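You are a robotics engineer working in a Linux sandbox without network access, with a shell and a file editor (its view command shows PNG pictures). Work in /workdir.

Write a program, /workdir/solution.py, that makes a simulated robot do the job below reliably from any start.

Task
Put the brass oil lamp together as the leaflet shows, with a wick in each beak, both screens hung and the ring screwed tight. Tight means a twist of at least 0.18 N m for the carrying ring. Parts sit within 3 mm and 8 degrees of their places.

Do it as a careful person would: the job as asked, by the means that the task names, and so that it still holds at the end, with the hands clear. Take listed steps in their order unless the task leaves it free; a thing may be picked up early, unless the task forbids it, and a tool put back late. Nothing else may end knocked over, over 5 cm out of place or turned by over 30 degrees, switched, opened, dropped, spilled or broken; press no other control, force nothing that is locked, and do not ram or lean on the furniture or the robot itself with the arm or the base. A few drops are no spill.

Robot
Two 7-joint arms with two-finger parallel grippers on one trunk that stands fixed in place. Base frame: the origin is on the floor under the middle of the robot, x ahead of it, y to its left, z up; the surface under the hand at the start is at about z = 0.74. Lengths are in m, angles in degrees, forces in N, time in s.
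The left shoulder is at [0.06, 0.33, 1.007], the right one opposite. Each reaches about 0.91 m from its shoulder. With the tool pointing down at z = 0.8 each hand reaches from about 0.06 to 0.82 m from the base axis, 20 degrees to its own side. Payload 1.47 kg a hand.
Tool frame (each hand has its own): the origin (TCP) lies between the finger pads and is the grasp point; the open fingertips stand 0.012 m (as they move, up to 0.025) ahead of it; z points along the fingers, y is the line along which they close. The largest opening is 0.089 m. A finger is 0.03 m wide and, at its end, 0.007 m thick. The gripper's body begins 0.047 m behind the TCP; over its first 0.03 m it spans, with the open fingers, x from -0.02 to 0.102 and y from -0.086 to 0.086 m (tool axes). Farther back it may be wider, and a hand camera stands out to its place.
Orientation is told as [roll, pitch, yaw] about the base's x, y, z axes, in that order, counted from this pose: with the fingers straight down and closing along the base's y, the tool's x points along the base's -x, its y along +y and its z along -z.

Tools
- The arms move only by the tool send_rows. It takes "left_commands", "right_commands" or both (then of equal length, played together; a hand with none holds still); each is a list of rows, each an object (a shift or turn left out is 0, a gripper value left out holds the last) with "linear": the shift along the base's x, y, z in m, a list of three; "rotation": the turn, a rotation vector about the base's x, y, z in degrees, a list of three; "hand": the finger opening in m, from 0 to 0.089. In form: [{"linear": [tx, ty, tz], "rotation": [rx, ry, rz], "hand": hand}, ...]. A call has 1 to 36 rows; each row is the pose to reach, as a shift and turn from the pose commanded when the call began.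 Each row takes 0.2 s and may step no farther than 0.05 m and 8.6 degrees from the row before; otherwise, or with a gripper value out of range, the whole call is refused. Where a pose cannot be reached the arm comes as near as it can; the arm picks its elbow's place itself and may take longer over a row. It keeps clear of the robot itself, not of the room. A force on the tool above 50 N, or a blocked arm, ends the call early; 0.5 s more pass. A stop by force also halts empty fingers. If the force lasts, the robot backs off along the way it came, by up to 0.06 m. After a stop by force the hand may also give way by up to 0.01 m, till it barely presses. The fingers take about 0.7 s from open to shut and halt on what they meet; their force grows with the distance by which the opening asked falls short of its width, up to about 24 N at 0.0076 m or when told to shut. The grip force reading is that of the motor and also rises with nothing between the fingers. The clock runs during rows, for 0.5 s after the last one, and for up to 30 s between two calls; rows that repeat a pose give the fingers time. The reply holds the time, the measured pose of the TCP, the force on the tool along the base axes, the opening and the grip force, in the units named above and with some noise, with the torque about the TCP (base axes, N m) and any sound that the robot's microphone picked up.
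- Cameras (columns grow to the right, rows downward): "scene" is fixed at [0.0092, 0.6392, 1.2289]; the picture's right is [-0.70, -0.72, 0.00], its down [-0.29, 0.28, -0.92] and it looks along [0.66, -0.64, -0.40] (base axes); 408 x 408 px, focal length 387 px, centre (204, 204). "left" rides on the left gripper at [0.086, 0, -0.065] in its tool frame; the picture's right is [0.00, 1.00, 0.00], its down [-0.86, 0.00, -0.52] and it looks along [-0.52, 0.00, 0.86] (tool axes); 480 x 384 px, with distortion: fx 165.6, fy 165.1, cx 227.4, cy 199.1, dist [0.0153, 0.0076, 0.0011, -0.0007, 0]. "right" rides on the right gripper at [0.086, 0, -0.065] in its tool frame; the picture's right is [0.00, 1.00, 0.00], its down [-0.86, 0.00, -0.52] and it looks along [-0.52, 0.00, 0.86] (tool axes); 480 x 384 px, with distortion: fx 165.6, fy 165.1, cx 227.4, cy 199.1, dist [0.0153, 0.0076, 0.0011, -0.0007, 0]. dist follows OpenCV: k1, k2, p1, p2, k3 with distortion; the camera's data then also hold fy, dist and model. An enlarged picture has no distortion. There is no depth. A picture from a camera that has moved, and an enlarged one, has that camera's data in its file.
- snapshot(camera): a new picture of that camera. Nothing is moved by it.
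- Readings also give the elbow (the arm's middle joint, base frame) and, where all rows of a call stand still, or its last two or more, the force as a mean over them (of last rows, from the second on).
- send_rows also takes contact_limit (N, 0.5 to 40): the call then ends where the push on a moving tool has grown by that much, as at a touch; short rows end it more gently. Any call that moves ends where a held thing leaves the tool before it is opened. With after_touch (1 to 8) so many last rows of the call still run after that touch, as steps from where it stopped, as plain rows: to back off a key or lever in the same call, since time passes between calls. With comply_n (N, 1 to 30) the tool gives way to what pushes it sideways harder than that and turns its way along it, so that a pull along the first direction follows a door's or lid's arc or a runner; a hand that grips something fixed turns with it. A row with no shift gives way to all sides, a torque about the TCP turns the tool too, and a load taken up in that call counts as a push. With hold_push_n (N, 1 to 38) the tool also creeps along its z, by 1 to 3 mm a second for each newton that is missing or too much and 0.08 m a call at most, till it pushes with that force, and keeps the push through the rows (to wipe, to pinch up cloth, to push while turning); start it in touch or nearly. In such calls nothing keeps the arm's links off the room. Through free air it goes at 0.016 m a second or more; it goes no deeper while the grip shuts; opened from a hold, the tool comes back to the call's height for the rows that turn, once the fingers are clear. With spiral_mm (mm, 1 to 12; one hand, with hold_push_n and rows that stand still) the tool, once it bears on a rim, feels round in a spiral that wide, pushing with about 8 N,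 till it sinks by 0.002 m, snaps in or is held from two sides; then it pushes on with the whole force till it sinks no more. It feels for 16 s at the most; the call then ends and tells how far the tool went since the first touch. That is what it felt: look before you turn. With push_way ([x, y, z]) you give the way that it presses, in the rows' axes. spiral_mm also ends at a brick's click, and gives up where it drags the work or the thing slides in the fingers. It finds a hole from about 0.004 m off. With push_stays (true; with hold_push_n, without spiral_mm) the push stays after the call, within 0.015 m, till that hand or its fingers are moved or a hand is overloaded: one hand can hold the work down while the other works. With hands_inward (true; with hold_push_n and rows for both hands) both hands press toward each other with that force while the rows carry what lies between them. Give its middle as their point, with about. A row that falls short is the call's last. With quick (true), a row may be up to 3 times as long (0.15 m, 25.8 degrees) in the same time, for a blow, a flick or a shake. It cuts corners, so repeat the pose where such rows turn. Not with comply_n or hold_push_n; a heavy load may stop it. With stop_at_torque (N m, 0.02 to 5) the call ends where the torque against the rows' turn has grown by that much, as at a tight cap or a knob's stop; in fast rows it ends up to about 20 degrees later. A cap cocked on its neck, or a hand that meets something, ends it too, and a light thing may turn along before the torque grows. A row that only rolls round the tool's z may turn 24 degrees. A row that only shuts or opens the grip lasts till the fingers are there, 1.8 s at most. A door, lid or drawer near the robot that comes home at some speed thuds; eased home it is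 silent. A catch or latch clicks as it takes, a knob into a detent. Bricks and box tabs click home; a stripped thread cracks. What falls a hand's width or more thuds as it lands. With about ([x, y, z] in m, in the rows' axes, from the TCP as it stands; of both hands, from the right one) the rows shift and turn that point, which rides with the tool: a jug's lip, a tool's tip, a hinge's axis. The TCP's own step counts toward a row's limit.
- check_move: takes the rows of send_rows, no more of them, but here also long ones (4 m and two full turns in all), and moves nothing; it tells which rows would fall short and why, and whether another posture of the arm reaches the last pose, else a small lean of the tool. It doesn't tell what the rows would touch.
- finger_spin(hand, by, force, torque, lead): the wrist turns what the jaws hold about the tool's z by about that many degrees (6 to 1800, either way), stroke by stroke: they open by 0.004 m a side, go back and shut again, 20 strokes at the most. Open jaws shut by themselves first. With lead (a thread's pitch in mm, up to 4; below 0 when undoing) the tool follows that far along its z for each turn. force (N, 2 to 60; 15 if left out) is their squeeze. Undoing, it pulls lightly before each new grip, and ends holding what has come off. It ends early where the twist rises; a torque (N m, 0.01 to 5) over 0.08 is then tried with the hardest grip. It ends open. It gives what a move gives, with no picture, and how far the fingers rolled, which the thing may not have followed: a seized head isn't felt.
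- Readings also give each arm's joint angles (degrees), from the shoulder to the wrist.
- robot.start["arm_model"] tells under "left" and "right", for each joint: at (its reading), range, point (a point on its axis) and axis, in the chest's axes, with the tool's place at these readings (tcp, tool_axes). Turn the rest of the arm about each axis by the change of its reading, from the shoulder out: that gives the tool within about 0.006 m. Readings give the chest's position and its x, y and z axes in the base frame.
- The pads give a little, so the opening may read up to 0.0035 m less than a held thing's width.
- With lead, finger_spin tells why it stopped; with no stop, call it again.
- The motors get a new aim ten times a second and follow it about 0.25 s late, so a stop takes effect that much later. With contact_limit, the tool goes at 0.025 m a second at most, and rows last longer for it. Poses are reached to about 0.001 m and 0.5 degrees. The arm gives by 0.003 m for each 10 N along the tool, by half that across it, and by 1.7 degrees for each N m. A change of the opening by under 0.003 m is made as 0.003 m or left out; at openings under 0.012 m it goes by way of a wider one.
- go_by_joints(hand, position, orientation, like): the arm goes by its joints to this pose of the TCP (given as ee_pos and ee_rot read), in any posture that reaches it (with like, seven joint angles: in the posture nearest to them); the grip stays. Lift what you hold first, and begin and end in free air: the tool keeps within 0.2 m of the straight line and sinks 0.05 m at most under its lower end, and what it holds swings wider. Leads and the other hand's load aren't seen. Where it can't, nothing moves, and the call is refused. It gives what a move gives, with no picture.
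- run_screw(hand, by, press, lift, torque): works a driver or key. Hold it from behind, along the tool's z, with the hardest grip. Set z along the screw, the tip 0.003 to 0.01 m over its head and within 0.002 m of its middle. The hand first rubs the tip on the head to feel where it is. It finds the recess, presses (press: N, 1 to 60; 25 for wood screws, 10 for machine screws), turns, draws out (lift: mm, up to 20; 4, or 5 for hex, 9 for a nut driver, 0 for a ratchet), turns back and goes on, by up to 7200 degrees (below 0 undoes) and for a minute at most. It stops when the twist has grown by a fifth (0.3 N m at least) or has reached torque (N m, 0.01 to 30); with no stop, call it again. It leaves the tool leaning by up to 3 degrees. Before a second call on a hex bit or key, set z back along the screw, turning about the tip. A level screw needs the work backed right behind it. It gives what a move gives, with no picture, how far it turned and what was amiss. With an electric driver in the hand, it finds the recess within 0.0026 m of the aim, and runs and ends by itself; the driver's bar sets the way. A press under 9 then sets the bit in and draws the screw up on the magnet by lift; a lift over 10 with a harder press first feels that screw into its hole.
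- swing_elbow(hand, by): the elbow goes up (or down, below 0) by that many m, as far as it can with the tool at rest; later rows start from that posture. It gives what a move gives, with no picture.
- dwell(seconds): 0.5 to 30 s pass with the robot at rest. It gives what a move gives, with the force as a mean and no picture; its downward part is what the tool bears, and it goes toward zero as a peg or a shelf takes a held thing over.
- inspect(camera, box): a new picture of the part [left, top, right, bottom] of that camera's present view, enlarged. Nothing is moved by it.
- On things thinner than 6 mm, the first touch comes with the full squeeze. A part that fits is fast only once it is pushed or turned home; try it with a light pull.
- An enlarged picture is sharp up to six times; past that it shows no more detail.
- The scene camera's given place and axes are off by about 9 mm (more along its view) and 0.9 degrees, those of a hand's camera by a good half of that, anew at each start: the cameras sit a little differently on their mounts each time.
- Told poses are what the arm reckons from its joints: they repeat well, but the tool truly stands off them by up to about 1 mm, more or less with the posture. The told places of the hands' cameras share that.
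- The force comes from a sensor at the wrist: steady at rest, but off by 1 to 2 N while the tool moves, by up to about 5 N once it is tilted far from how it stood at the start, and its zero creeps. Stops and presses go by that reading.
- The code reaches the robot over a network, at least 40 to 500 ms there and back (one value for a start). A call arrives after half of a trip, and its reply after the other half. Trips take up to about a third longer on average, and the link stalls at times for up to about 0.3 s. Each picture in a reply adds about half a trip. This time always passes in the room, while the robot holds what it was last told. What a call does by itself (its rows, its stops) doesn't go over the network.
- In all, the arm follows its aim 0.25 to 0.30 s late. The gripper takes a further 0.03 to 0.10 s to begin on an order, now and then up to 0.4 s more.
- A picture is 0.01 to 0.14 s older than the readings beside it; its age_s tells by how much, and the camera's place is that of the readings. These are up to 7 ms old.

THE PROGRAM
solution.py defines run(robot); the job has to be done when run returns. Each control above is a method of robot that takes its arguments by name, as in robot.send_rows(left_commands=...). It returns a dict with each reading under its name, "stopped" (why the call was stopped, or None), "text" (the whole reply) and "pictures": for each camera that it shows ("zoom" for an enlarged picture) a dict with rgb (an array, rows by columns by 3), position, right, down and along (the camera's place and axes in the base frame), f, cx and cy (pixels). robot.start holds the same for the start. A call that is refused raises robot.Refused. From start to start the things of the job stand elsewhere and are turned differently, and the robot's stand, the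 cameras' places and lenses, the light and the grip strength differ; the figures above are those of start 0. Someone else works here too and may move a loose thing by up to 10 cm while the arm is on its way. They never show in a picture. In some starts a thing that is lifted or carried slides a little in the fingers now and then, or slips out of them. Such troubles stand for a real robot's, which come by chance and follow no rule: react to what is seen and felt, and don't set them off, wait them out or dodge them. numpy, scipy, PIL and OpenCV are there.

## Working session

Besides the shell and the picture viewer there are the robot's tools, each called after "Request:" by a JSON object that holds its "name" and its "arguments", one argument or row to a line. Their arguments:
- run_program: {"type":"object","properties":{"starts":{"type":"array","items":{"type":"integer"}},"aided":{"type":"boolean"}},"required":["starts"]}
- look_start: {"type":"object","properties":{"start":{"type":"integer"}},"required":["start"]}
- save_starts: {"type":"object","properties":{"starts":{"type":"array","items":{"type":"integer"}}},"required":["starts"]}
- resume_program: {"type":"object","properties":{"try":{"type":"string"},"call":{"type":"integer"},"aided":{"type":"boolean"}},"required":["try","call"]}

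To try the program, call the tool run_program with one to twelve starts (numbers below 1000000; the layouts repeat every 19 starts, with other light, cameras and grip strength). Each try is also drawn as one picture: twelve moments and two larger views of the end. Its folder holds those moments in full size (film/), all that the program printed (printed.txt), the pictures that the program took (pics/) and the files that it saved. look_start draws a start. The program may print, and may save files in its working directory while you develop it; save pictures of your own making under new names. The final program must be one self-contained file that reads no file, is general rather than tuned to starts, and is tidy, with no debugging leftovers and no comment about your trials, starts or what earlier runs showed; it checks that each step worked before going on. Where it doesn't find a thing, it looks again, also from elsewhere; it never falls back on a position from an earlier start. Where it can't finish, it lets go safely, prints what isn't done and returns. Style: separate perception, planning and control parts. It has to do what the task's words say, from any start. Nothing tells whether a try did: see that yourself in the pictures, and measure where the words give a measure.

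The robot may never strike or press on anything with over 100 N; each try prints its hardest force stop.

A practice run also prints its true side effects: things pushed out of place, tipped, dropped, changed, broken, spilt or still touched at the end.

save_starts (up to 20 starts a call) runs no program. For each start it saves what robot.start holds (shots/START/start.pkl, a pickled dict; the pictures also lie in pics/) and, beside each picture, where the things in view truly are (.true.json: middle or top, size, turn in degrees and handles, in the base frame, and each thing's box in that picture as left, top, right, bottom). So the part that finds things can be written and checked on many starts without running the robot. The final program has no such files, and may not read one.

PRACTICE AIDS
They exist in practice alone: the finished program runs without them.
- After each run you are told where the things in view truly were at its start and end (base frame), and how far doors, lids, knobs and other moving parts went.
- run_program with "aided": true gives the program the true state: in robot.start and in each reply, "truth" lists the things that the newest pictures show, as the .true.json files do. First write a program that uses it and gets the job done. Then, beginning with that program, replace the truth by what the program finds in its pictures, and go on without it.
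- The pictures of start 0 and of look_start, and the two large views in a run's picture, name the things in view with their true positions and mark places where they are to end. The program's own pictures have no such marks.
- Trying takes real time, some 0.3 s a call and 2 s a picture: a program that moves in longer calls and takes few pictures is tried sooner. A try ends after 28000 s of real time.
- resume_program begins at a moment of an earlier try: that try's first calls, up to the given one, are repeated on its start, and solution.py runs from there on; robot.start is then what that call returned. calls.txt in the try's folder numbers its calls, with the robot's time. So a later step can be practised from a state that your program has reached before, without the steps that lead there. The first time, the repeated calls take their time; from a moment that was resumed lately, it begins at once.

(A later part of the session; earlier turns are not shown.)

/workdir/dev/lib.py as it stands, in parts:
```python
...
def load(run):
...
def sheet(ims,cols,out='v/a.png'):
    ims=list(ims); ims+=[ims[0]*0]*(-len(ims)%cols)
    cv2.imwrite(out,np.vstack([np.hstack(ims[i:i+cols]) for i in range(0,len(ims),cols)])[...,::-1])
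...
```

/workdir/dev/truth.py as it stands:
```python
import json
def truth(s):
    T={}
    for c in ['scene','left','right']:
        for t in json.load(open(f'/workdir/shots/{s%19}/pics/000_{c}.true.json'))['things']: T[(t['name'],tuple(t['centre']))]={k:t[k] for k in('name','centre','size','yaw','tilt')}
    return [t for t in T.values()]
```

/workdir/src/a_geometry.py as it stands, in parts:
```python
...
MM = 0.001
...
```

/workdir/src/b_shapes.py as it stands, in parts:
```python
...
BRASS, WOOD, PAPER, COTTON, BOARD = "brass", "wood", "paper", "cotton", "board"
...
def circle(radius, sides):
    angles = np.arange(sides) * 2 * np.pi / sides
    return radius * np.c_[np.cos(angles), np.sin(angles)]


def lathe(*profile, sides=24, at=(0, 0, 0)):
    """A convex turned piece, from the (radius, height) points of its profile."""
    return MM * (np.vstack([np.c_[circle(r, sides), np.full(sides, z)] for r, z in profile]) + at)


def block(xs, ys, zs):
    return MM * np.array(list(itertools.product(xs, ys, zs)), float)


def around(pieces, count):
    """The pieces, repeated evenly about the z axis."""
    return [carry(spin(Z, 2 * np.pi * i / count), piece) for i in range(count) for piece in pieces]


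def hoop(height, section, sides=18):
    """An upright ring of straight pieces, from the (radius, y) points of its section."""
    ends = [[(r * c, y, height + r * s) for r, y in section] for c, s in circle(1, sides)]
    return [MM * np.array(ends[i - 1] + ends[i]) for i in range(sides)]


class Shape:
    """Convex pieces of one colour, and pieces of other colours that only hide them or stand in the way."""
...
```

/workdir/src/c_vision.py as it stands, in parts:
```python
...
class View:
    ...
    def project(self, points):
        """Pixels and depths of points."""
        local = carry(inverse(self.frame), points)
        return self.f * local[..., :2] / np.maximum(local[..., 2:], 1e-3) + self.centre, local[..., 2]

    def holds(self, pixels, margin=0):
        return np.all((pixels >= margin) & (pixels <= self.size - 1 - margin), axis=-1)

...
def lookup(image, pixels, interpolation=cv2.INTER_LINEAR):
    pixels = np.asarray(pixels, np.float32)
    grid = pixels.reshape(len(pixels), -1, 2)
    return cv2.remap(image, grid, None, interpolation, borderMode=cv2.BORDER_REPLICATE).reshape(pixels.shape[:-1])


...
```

```bash
cd /workdir
cat > dev/models.txt <<'E'
FOOT = Shape(BRASS, [
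    lathe((p(61.8,'o0'), 0), (p(61.8,'o0'), p(5)), (p(32.2,'o1'), 14), sides=48), lathe((p(32.2,'o1'), 14), (p(20.3,'o2'), 22), sides=32), lathe((p(20.3,'o2'), 22), (p(12,'o3'), 30)),
    lathe((p(12,'o3'), 30), (p(10,'o4'), 35)), lathe((p(10,'o4'), 35), (p(13.5), p(40)))]
    + [lathe((p(3.4,'rod'), z), (p(3.4,'rod'), z + 31), sides=16) for z in range(40, 195, 31)]
    + [lathe((p(2.7,'th'), 195), (p(2.7,'th'), p(207.2)), (p(1.6), p(209)), sides=16)])
BALUSTER = Shape(BRASS, [
    lathe((p(12), 0), (p(10.4,'b1'), 3)), lathe((p(10.4,'b1'), 3), (p(15), 8), (p(16.8), 12), (p(15), 18), (p(9,'b3'), 27)),
    lathe((p(9,'b3'), 27), (p(9,'b5'), 32)), lathe((p(9,'b5'), 32), (p(12), p(38)))])
DISH = Shape(BRASS, [
    lathe((20, 0), (40, 3), (p(59.8), p(9.5)), sides=48), lathe((9, 4), (9, 18)), lathe((9, 18), (11, 20))])
BEAD = Shape(BRASS, [lathe((p(9.8,'e0'), 0), (p(12,'e1'), 4), (p(13.2,'e2'), 8), (p(13.2,'e2'), 12), (p(12,'e1'), 16), (p(9.8,'e0'), p(20)))])
FONT = Shape(BRASS, [
    lathe((p(13.5,'f0'), 0), (p(13.5,'f0'), 6)), lathe((p(13), 4), (p(21.4), 10), (p(25.5), 16), (p(27,'f4'), 22), (p(27,'f4'), p(30)), sides=32)]
    + around([np.vstack([block([22], (-p(7.2,'f1'), p(7.2,'f1')), (p(11), 27)), block([44], (-p(4.5,'f2'), p(4.5,'f2')), (p(16), 27))]),
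              lathe((p(7.8,'f3'), p(14)), (p(7.8,'f3'), p(30)), at=(p(50), 0, 0))], 4))
WICK = Shape(BRASS, [
    lathe((p(4,'w1'), 0), (p(4,'w1'), 12), sides=16), lathe((p(7.5,'w2'), p(11.6)), (p(7.5,'w2'), p(13.4)), sides=16), lathe((p(6,'w3'), 12), (p(6,'w3'), p(26)), sides=16)],
    [lathe((3.5, 26), (3.5, 32), (2, 34), sides=12)])
COVER = Shape(BRASS, [
    lathe((p(27,'c0'), 0), (p(27,'c0'), p(3)), (p(22), 7), (p(16), 11), (p(9), 14), sides=32), lathe((p(9,'c1'), 13), (p(9,'c1'), 24)), lathe((p(9,'c1'), 24), (p(10.5), p(26)))])
ARM = Shape(BRASS, [lathe((p(10.5,'a1'), 0), (p(10.5,'a1'), p(22)))] + around([
    block((9, 70), (-p(2.8,'a2'), p(2.8,'a2')), (p(3.2), p(10.3))), block((p(68.6), p(79.4)), (-p(7.4,'a3'), p(7.4,'a3')), (p(0), p(14)))], 2))
RING = Shape(BRASS, [lathe((p(11.8,'r0'), 0), (p(11.8,'r0'), p(5)), (p(5.3), 18))] + hoop(
    p(36.3), [(p(20.4), 0), (p(18.6,'r1'), p(3.1,'r2')), (p(15.4,'r3'), p(3.1,'r2')), (p(13.5), 0), (p(15.4,'r3'), -p(3.1,'r2')), (p(18.6,'r1'), -p(3.1,'r2'))]))
SCREEN = Shape(BRASS, [
    MM * np.array([(x, y * p(25.2,'s1'), z * p(34,'s2')) for z, y in circle(1, 10) for x in (p(-1.8,'s3'), 0)]),
    block((-18.7, -1.8), (-4.4, 4.4), (12.3, 15.6)), block((-16.3, -11.7), (-4.2, 4.2), (-1, 12.3))])
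STAND = Shape(WOOD, [block((-95, 95), (-25, 25), (0, p(9)))] + [lathe((p(10,'t1'), 6), (p(10,'t1'), 26), sides=12, at=(x*p(22,'t3'), 0, 0)) for x in (-3,-1,1,3)], grain=4 * MM)
REST = Shape(WOOD, [block((-70, 70), (-35, 35), (0, p(10)))] + around([block((p(27), p(43)), (-p(9,'u1'), p(9,'u1')), (6, 64))], 2), grain=3 * MM)
E
sed -i "s/^want=.*/want={'009_start13':'dish1 cover1 bead1 foot0'.split()}/; s/^sheet(\[wire.*/sheet([wire(v,th) for run,(V,cams,th) in zip(sys.argv[1:],data) for i,v in enumerate(V) if v.name in want.get(run,[]) or (run=='013_start7' and i in(0,8,11,12))],4)/" dev/mfit.py
sed -i "s/print(t.name,t.frame\[:3,3\]\*1000.*/pass/" dev/mfit.py
time python3 dev/mfit.py 009_start13 013_start7 013_start2 014_start15 014_start13 013_start8 | grep -v '^0'
```

```text
FOOT = Shape(BRASS, [
    lathe((61.6, 0), (61.6, 5.0), (31.7, 14), sides=48), lathe((31.7, 14), (20.4, 22), sides=32), lathe((20.4, 22), (11.9, 30)),
    lathe((11.9, 30), (10.4, 35)), lathe((10.4, 35), (13.6, 40.1))]
    + [lathe((3.3, z), (3.3, z + 31), sides=16) for z in range(40, 195, 31)]
    + [lathe((2.5, 195), (2.5, 207.4), (1.7, 208.7), sides=16)])
BALUSTER = Shape(BRASS, [
    lathe((13.0, 0), (10.4, 3)), lathe((10.4, 3), (15.2, 8), (16.6, 12), (13.8, 18), (7.5, 27)),
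    lathe((7.5, 27), (9.1, 32)), lathe((9.1, 32), (11.9, 37.4))])
DISH = Shape(BRASS, [
    lathe((20, 0), (40, 3), (59.8, 9.1), sides=48), lathe((9, 4), (9, 18)), lathe((9, 18), (11, 20))])
BEAD = Shape(BRASS, [lathe((10.0, 0), (11.9, 4), (13.0, 8), (13.0, 12), (11.9, 16), (10.0, 18.8))])
FONT = Shape(BRASS, [
    lathe((14.2, 0), (14.2, 6)), lathe((12.9, 4), (21.8, 10), (25.5, 16), (27.0, 22), (27.0, 29.5), sides=32)]
    + around([np.vstack([block([22], (-7.2, 7.2), (10.5, 27)), block([44], (-4.4, 4.4), (15.9, 27))]),
              lathe((7.7, 13.8), (7.7, 29.9), at=(49.8, 0, 0))], 4))
WICK = Shape(BRASS, [
    lathe((3.9, 0), (3.9, 12), sides=16), lathe((7.4, 11.5), (7.4, 13.3), sides=16), lathe((5.9, 12), (5.9, 24.9), sides=16)],
    [lathe((3.5, 26), (3.5, 32), (2, 34), sides=12)])
COVER = Shape(BRASS, [
    lathe((26.9, 0), (26.9, 3.0), (20.7, 7), (14.2, 11), (7.5, 14), sides=32), lathe((8.9, 13), (8.9, 24)), lathe((8.9, 24), (10.8, 25.6))])
ARM = Shape(BRASS, [lathe((9.9, 0), (9.9, 22.1))] + around([
    block((9, 70), (-2.6, 2.6), (3.6, 10.2)), block((68.7, 79.0), (-7.1, 7.1), (0.3, 14.3))], 2))
RING = Shape(BRASS, [lathe((11.5, 0), (11.5, 4.2), (5.0, 18))] + hoop(
    36.2, [(20.1, 0), (18.8, 2.7), (14.9, 2.7), (13.7, 0), (14.9, -2.7), (18.8, -2.7)]))
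SCREEN = Shape(BRASS, [
    MM * np.array([(x, y * 25.1, z * 34.1) for z, y in circle(1, 10) for x in (-2.1, 0)]),
    block((-18.7, -1.8), (-4.4, 4.4), (12.3, 15.6)), block((-16.3, -11.7), (-4.2, 4.2), (-1, 12.3))])
STAND = Shape(WOOD, [block((-95, 95), (-25, 25), (0, 8.4))] + [lathe((10.3, 6), (10.3, 26), sides=12, at=(x*21.9, 0, 0)) for x in (-3,-1,1,3)], grain=4 * MM)
REST = Shape(WOOD, [block((-70, 70), (-35, 35), (0, 10.1))] + around([block((22.1, 52.3), (-6.3, 6.3), (6, 64))], 2), grain=3 * MM)

[('FOO', 0.89), ('DIS', 0.7), ('BEA', 0.97), ('FON', 0.88), ('WIC', 0.97), ('WIC', 0.98), ('WIC', 0.98), ('WIC', 0.99), ('COV', 0.87), ('ARM', 0.0), ('SCR', 0.91), ('SCR', 0.87), ('RIN', 0.96), ('STA', 0.97), ('RES', 0.68)]
left [-1.35 -4.55 -3.22] [ 0.27 -0.04  0.44]
[('FOO', 0.98), ('BAL', 0.97), ('DIS', 0.92), ('BEA', 1.0), ('FON', 0.9), ('WIC', 0.91), ('WIC', 0.88), ('WIC', 0.86), ('WIC', 0.85), ('COV', 0.94), ('ARM', 0.97), ('SCR', 0.96), ('SCR', 0.97), ('RIN', 0.99), ('STA', 0.86), ('RES', 0.8)]
left [ 4.5   2.83 -1.94] [0.12 0.21 0.05]
right [ 3.84  1.37 14.31] [ 0.11  0.16 -0.94]
[('FOO', 0.96), ('BAL', 0.99), ('DIS', 0.98), ('BEA', 0.98), ('FON', 0.78), ('WIC', 0.83), ('WIC', 0.86), ('WIC', 0.88), ('WIC', 0.89), ('COV', 0.94), ('ARM', 0.99), ('SCR', 1.0), ('SCR', 0.98), ('RIN', 0.86), ('STA', 0.76), ('RES', 0.75)]
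left [-0.1  -5.96  3.36] [-0.08  0.02  0.08]
right [  2.66   1.77 -12.34] [ 0.37 -0.17 -0.14]
[('FOO', 1.0), ('BAL', 1.0), ('DIS', 0.96), ('BEA', 0.95), ('FON', 0.85), ('WIC', 0.91), ('WIC', 0.72), ('WIC', 0.79), ('WIC', 0.88), ('COV', 0.98), ('ARM', 0.98), ('SCR', 0.98), ('SCR', 0.99), ('RIN', 0.97), ('STA', 0.87), ('RES', 0.78)]
left [-1.68 -3.9  -6.03] [-0.65 -0.68  0.37]
right [-0.47  0.43 -2.62] [ 0.25 -0.11  0.62]
[('FOO', 0.95), ('BAL', 0.98), ('DIS', 1.0), ('BEA', 1.0), ('FON', 0.76), ('WIC', 0.87), ('WIC', 0.85), ('WIC', 0.83), ('WIC', 0.86), ('COV', 0.99), ('ARM', 1.0), ('SCR', 0.99), ('SCR', 0.85), ('RIN', 0.97), ('STA', 0.82), ('RES', 0.75)]
left [-1.06 -5.04 -2.38] [ 0.28 -0.11  0.47]
right [-4.73  0.82  6.21] [ 0.09 -0.55  0.57]
[('FOO', 0.98), ('BAL', 0.98), ('DIS', 1.0), ('BEA', 1.0), ('FON', 0.79), ('WIC', 0.76), ('WIC', 0.9), ('WIC', 0.82), ('WIC', 0.8), ('COV', 0.94), ('ARM', 0.98), ('SCR', 0.98), ('SCR', 0.98), ('RIN', 0.96), ('STA', 0.81), ('RES', 0.88)]
left [-0.46  2.45  0.28] [0.15 0.08 0.37]
right [  1.37  -2.85 -11.18] [0.02 0.47 0.09]
real	1m21.764s
user	1m38.129s
sys	0m1.020s
```

View /workdir/v/a.png

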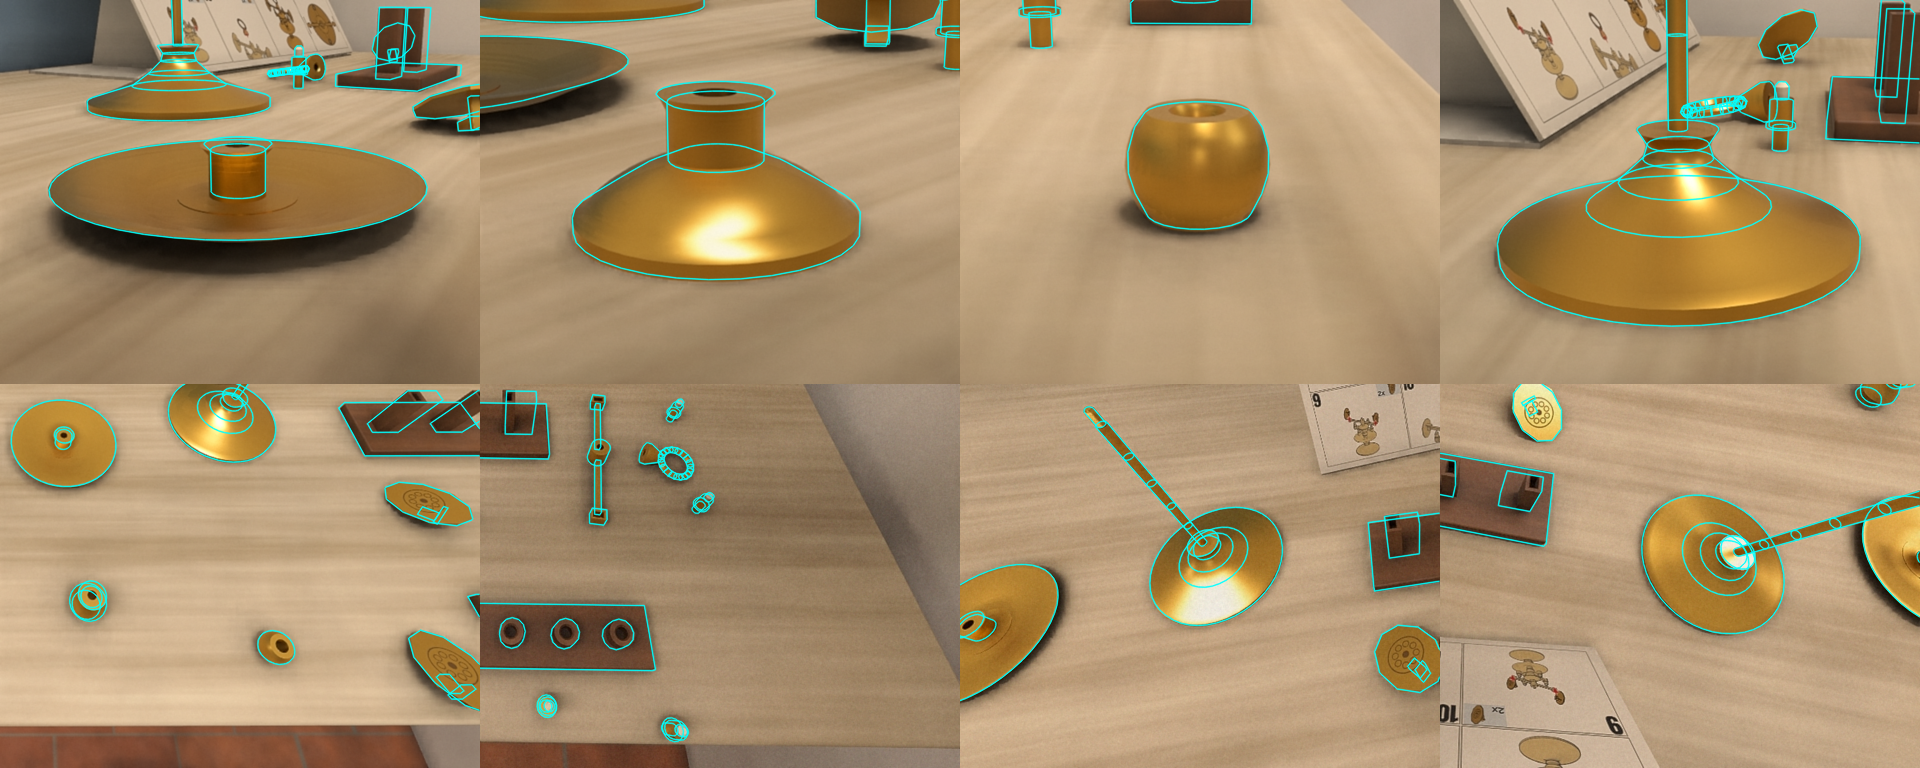

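```bash
cd /workdir && cat >> src/b_shapes.py <<'E'

ROD_TOP, BEAK_REACH, SOCKET_REACH, TAB = 209 * MM, 50 * MM, 74 * MM, -14 * MM

FOOT = Shape(BRASS, [
    lathe((61.7, 0), (61.7, 5), (32, 14), sides=48), lathe((32, 14), (20.4, 22), sides=32), lathe((20.4, 22), (12, 30)),
    lathe((12, 30), (10.4, 35)), lathe((10.4, 35), (13.6, 40)),
    *(lathe((3.4, z), (3.4, z + 31), sides=16) for z in range(40, 195, 31)),
    lathe((2.7, 195), (2.7, 207.4), (1.7, 209), sides=16)])
BALUSTER = Shape(BRASS, [
    lathe((12.6, 0), (10.4, 3)), lathe((10.4, 3), (15.2, 8), (16.7, 12), (14, 18), (8.4, 27)),
    lathe((8.4, 27), (9.1, 32)), lathe((9.1, 32), (12, 38))])
DISH = Shape(BRASS, [lathe((20, 0), (40, 3), (59.8, 9.2), sides=48), lathe((9, 4), (9, 18)), lathe((9, 18), (11, 20))])
BEAD = Shape(BRASS, [lathe((9.9, 0), (12, 4), (13.2, 8), (13.2, 12), (12, 16), (9.9, 19.6))])
FONT = Shape(BRASS, [
    lathe((13.8, 0), (13.8, 6)), lathe((13, 4), (21.6, 10), (25.5, 16), (27, 22), (27, 30), sides=32),
    *around([np.vstack([block([22], (-7.2, 7.2), (10.5, 27)), block([44], (-4.4, 4.4), (16, 27))]),
             lathe((7.8, 14), (7.8, 30), at=(50, 0, 0))], 4)])
WICK = Shape(BRASS, [lathe((3.9, 0), (3.9, 12), sides=16), lathe((7.5, 11.6), (7.5, 13.4), sides=16),
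                     lathe((5.9, 12), (5.9, 25.4), sides=16)], [lathe((3.5, 25.4), (3.7, 32), (2, 34), sides=12)])
COVER = Shape(BRASS, [lathe((27, 0), (27, 3), (21.3, 7), (14.8, 11), (8, 14), sides=32), lathe((8.9, 13), (8.9, 24)),
                      lathe((8.9, 24), (10.6, 26))])
ARM = Shape(BRASS, [lathe((10.4, 0), (10.4, 22)),
                    *around([block((9, 70), (-2.8, 2.8), (3.4, 10.3)), block((68.7, 79.3), (-7.3, 7.3), (0, 14))], 2)])
SCREEN = Shape(BRASS, [MM * np.array([(x, 25.2 * y, 34 * z) for z, y in circle(1, 10) for x in (-1.9, 0)]),
                       block((-18.7, -1.9), (-4.4, 4.4), (12.3, 15.6)), block((-16.3, -11.7), (-4.2, 4.2), (-1, 12.3))])
RING = Shape(BRASS, [lathe((11.7, 0), (11.7, 4.7), (5.2, 18)),
                     *hoop(36.3, [(20.4, 0), (18.6, 3), (15.3, 3), (13.5, 0), (15.3, -3), (18.6, -3)])])
STAND = Shape(WOOD, [block((-95, 95), (-25, 25), (0, 9)),
                     *(lathe((10.2, 6), (10.2, 26), sides=12, at=(x, 0, 0)) for x in (-66, -22, 22, 66))], grain=4 * MM)
REST = Shape(WOOD, [block((-70, 70), (-35, 35), (0, 10)), *(block((x - 7, x + 7), (-9, 9), (6, 64)) for x in (-26, 46))],
             grain=3 * MM)
E
sed -i 's/^MOUNT_PLAY = .*/MOUNT_PLAY = np.array([6 * MM, 6 * MM, 10 * MM] + [0.8 * DEG] * 3)/' src/c_vision.py
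cat >> dev/lib.py <<'E'
def survey(s): return load(f'01{3+(s>9)}_start{s}')
def crop(v,P,half,size=240,im=None):
    px,d=v.project(np.array(P)); r=half*v.f/d; k=size/2/r
    return cv2.warpAffine(v.rgb if im is None else im,np.array([[k,0,size/2-k*px[0]],[0,k,size/2-k*px[1]]]),(size,size),flags=cv2.INTER_CUBIC)[::-1,::-1]
E
cat > dev/t3.py <<'E'
exec(open('/workdir/dev/lib.py').read())
ims=[]
for s in range(19):
    for t in truth(s):
        if t['name']=='lamp screen' and t['tilt'] not in(67,133) or t['name']=='wick holder' and t['tilt'] and t['centre'][2]>.75:
            V,c=survey(s); print(s,t); P=t['centre']
            G=sorted([v for v in V[2:] if v.holds(v.project(np.array(P))[0],25)],key=lambda v:-v.project(np.array(P))[1])[-4:]
            ims+=[crop(v,P,.07,220) for v in G]+[np.zeros((220,220,3),np.uint8)]*(4-len(G))
sheet(ims,8)
E
python3 dev/t3.py
```

```text
4 {'name': 'lamp screen', 'centre': [0.653, -0.179, 0.76], 'size': [0.019, 0.048, 0.068], 'yaw': 97.0, 'tilt': 90}
6 {'name': 'lamp screen', 'centre': [0.417, -0.282, 0.748], 'size': [0.019, 0.048, 0.068], 'yaw': -45.0, 'tilt': 75}
9 {'name': 'lamp screen', 'centre': [0.651, -0.248, 0.759], 'size': [0.019, 0.048, 0.068], 'yaw': 171.0, 'tilt': 75}
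11 {'name': 'lamp screen', 'centre': [0.523, -0.242, 0.758], 'size': [0.019, 0.048, 0.068], 'yaw': 18.0, 'tilt': 90}
12 {'name': 'lamp screen', 'centre': [0.452, -0.269, 0.749], 'size': [0.019, 0.048, 0.068], 'yaw': -135.0, 'tilt': 90}
14 {'name': 'lamp screen', 'centre': [0.726, -0.341, 0.756], 'size': [0.019, 0.048, 0.068], 'yaw': 91.0, 'tilt': 83}
16 {'name': 'lamp screen', 'centre': [0.722, -0.272, 0.758], 'size': [0.019, 0.048, 0.068], 'yaw': 175.0, 'tilt': 77}
17 {'name': 'wick holder', 'centre': [0.437, -0.35, 0.759], 'size': [0.015, 0.015, 0.034], 'yaw': -23.0, 'tilt': 97}
18 {'name': 'lamp screen', 'centre': [0.58, -0.313, 0.747], 'size': [0.019, 0.048, 0.068], 'yaw': 138.0, 'tilt': 70}
```

View /workdir/v/a.png

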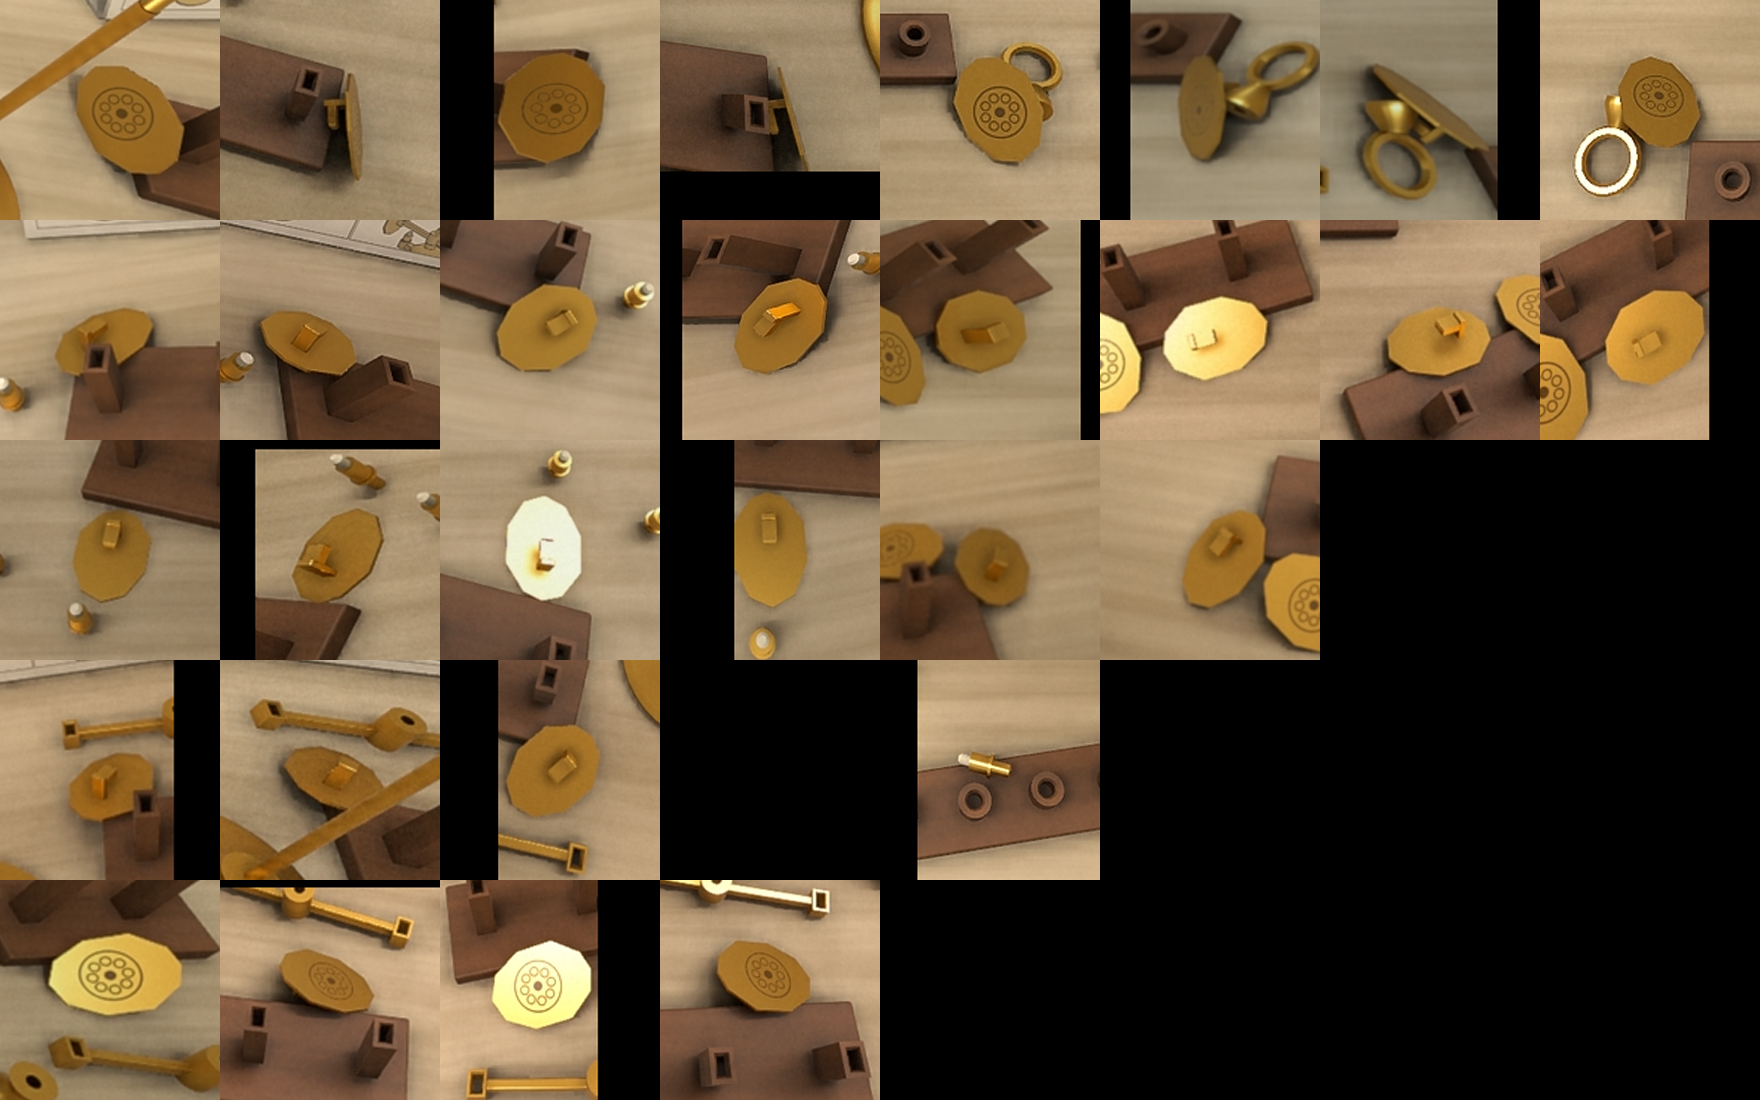

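```bash
cd /workdir
cat > dev/t3.py <<'E'
exec(open('/workdir/dev/lib.py').read())
V,c=survey(3)
for v in V[:6]: print(v.f,v.centre,v.size,v.told[:3,2],v.told[:3,3]*1000)
xs,ys=np.arange(1.2,.1,-.005),np.arange(.75,-.9,-.005); P=np.stack([*np.meshgrid(xs,ys,indexing='ij'),np.full((len(xs),len(ys)),.74)],-1)
ims=[]
for s in (0,1,5,9,12,15,17,18):
    V,c=survey(s); out=[]
    for v in V[:2]:
        px,d=v.project(P); ok=v.holds(px)&(d>0)
        rgb=lookup(v.rgb,px)*ok[...,None]; g=rgb/v.camera.table_colour; 
        yellow=(g[...,1]-g[...,2])/(g[...,1]+.12); ruddy=(g[...,0]-g[...,1])/(g[...,1]+.12)
        out.append(np.dstack([128+ruddy*600,128+yellow*600,128+yellow*600]).clip(0,255).astype(np.uint8) if v is V[1] else rgb.astype(np.uint8))
    ims+=out+[rgb.astype(np.uint8)]; print(s,[k.table_colour for k in c.values()])
sheet(ims,6)
E
python3 dev/t3.py
```

```text
170.3 [229.6 198.6] [480 384] [ 0.52  0.   -0.85] [ 313.3  250.5 1183.9]
170.3 [229.6 198.6] [480 384] [ 0.52  0.   -0.86] [ 314.4 -250.6 1184.2]
399.4 [461.2 308.8] [480 384] [ 0.53  0.   -0.85] [ 359.6  110.3 1124.8]
399.4 [ 18.5 308.8] [480 384] [ 0.53  0.   -0.85] [ 359.7  110.3 1125. ]
399.4 [461.2 308.8] [480 384] [ 0.63  0.11 -0.77] [ 479.5   41.2 1125.4]
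399.4 [ 18.5 308.8] [480 384] [ 0.63  0.11 -0.77] [ 479.6   41.1 1125.2]Traceback (most recent call last):
  File "/workdir/dev/t3.py", line 10, in <module>
    rgb=lookup(v.rgb,px)*ok[...,None]; g=rgb/v.camera.table_colour;
        ~~~~~~^^^^^^^^^^
  File "<string>", line 139, in lookup
ValueError: cannot reshape array of size 217800 into shape (220,330)
```

View /workdir/v/a.png

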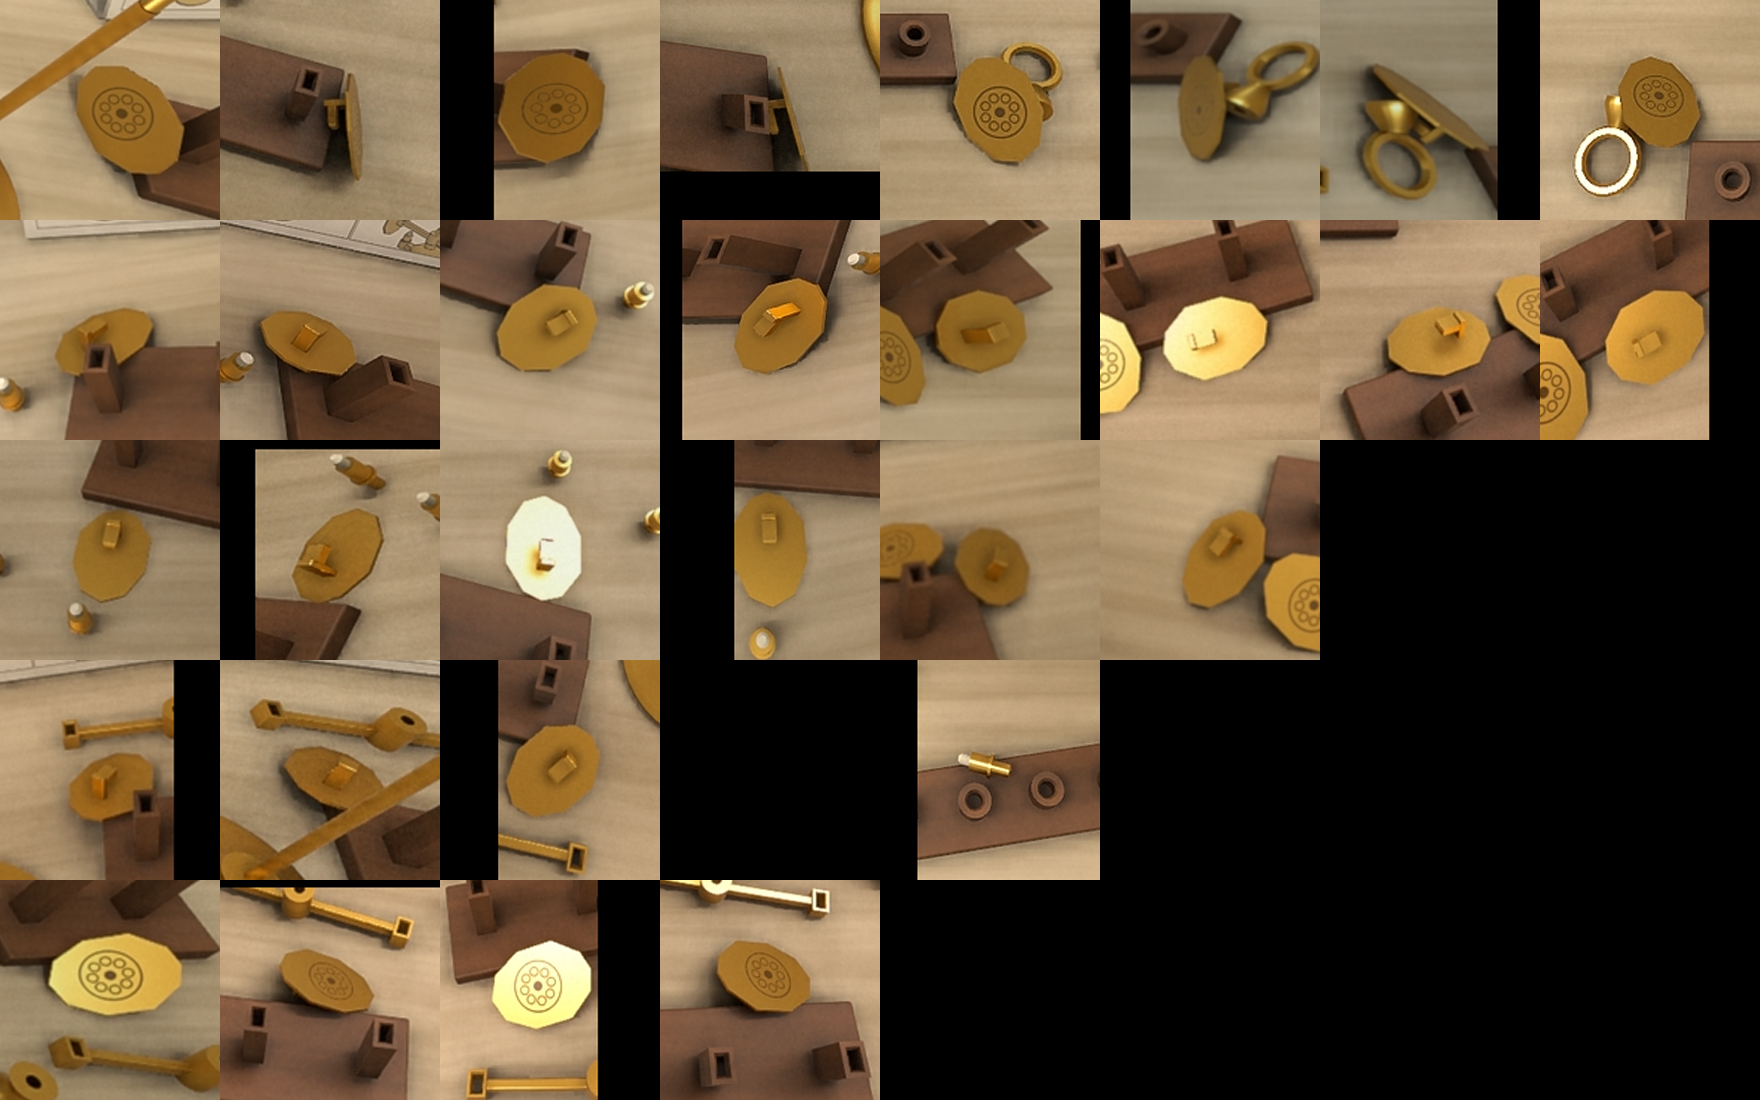

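```bash
cd /workdir && python3 - <<'E'
s=open('src/c_vision.py').read()
s=s.replace("""    return cv2.remap(image, grid, None, interpolation, borderMode=cv2.BORDER_REPLICATE).reshape(pixels.shape[:-1])""","""    found = cv2.remap(image, grid, None, interpolation, borderMode=cv2.BORDER_REPLICATE)
    return found.reshape(pixels.shape[:-1] + image.shape[2:])""")
open('src/c_vision.py','w').write(s)
E
python3 dev/t3.py | tail -8
```

```text
0 [array([200.84, 173.  , 136.36]), array([187.52, 166.  , 133.91])]
1 [array([185.6 , 164.  , 125.66]), array([186.45, 159.  , 125.57])]
5 [array([196.92, 167.  , 132.  ]), array([164.31, 144.  , 113.34])]
9 [array([187.08, 161.  , 129.2 ]), array([176.13, 154.  , 122.07])]
12 [array([180.74, 156.  , 120.74]), array([163.11, 142.  , 111.17])]
15 [array([132.24, 114.  ,  86.04]), array([168.82, 145.  , 112.87])]
17 [array([178.3 , 150.  , 115.03]), array([189.47, 162.  , 123.88])]
18 [array([185.72, 164.  , 128.18]), array([196.43, 165.  , 127.34])]
```

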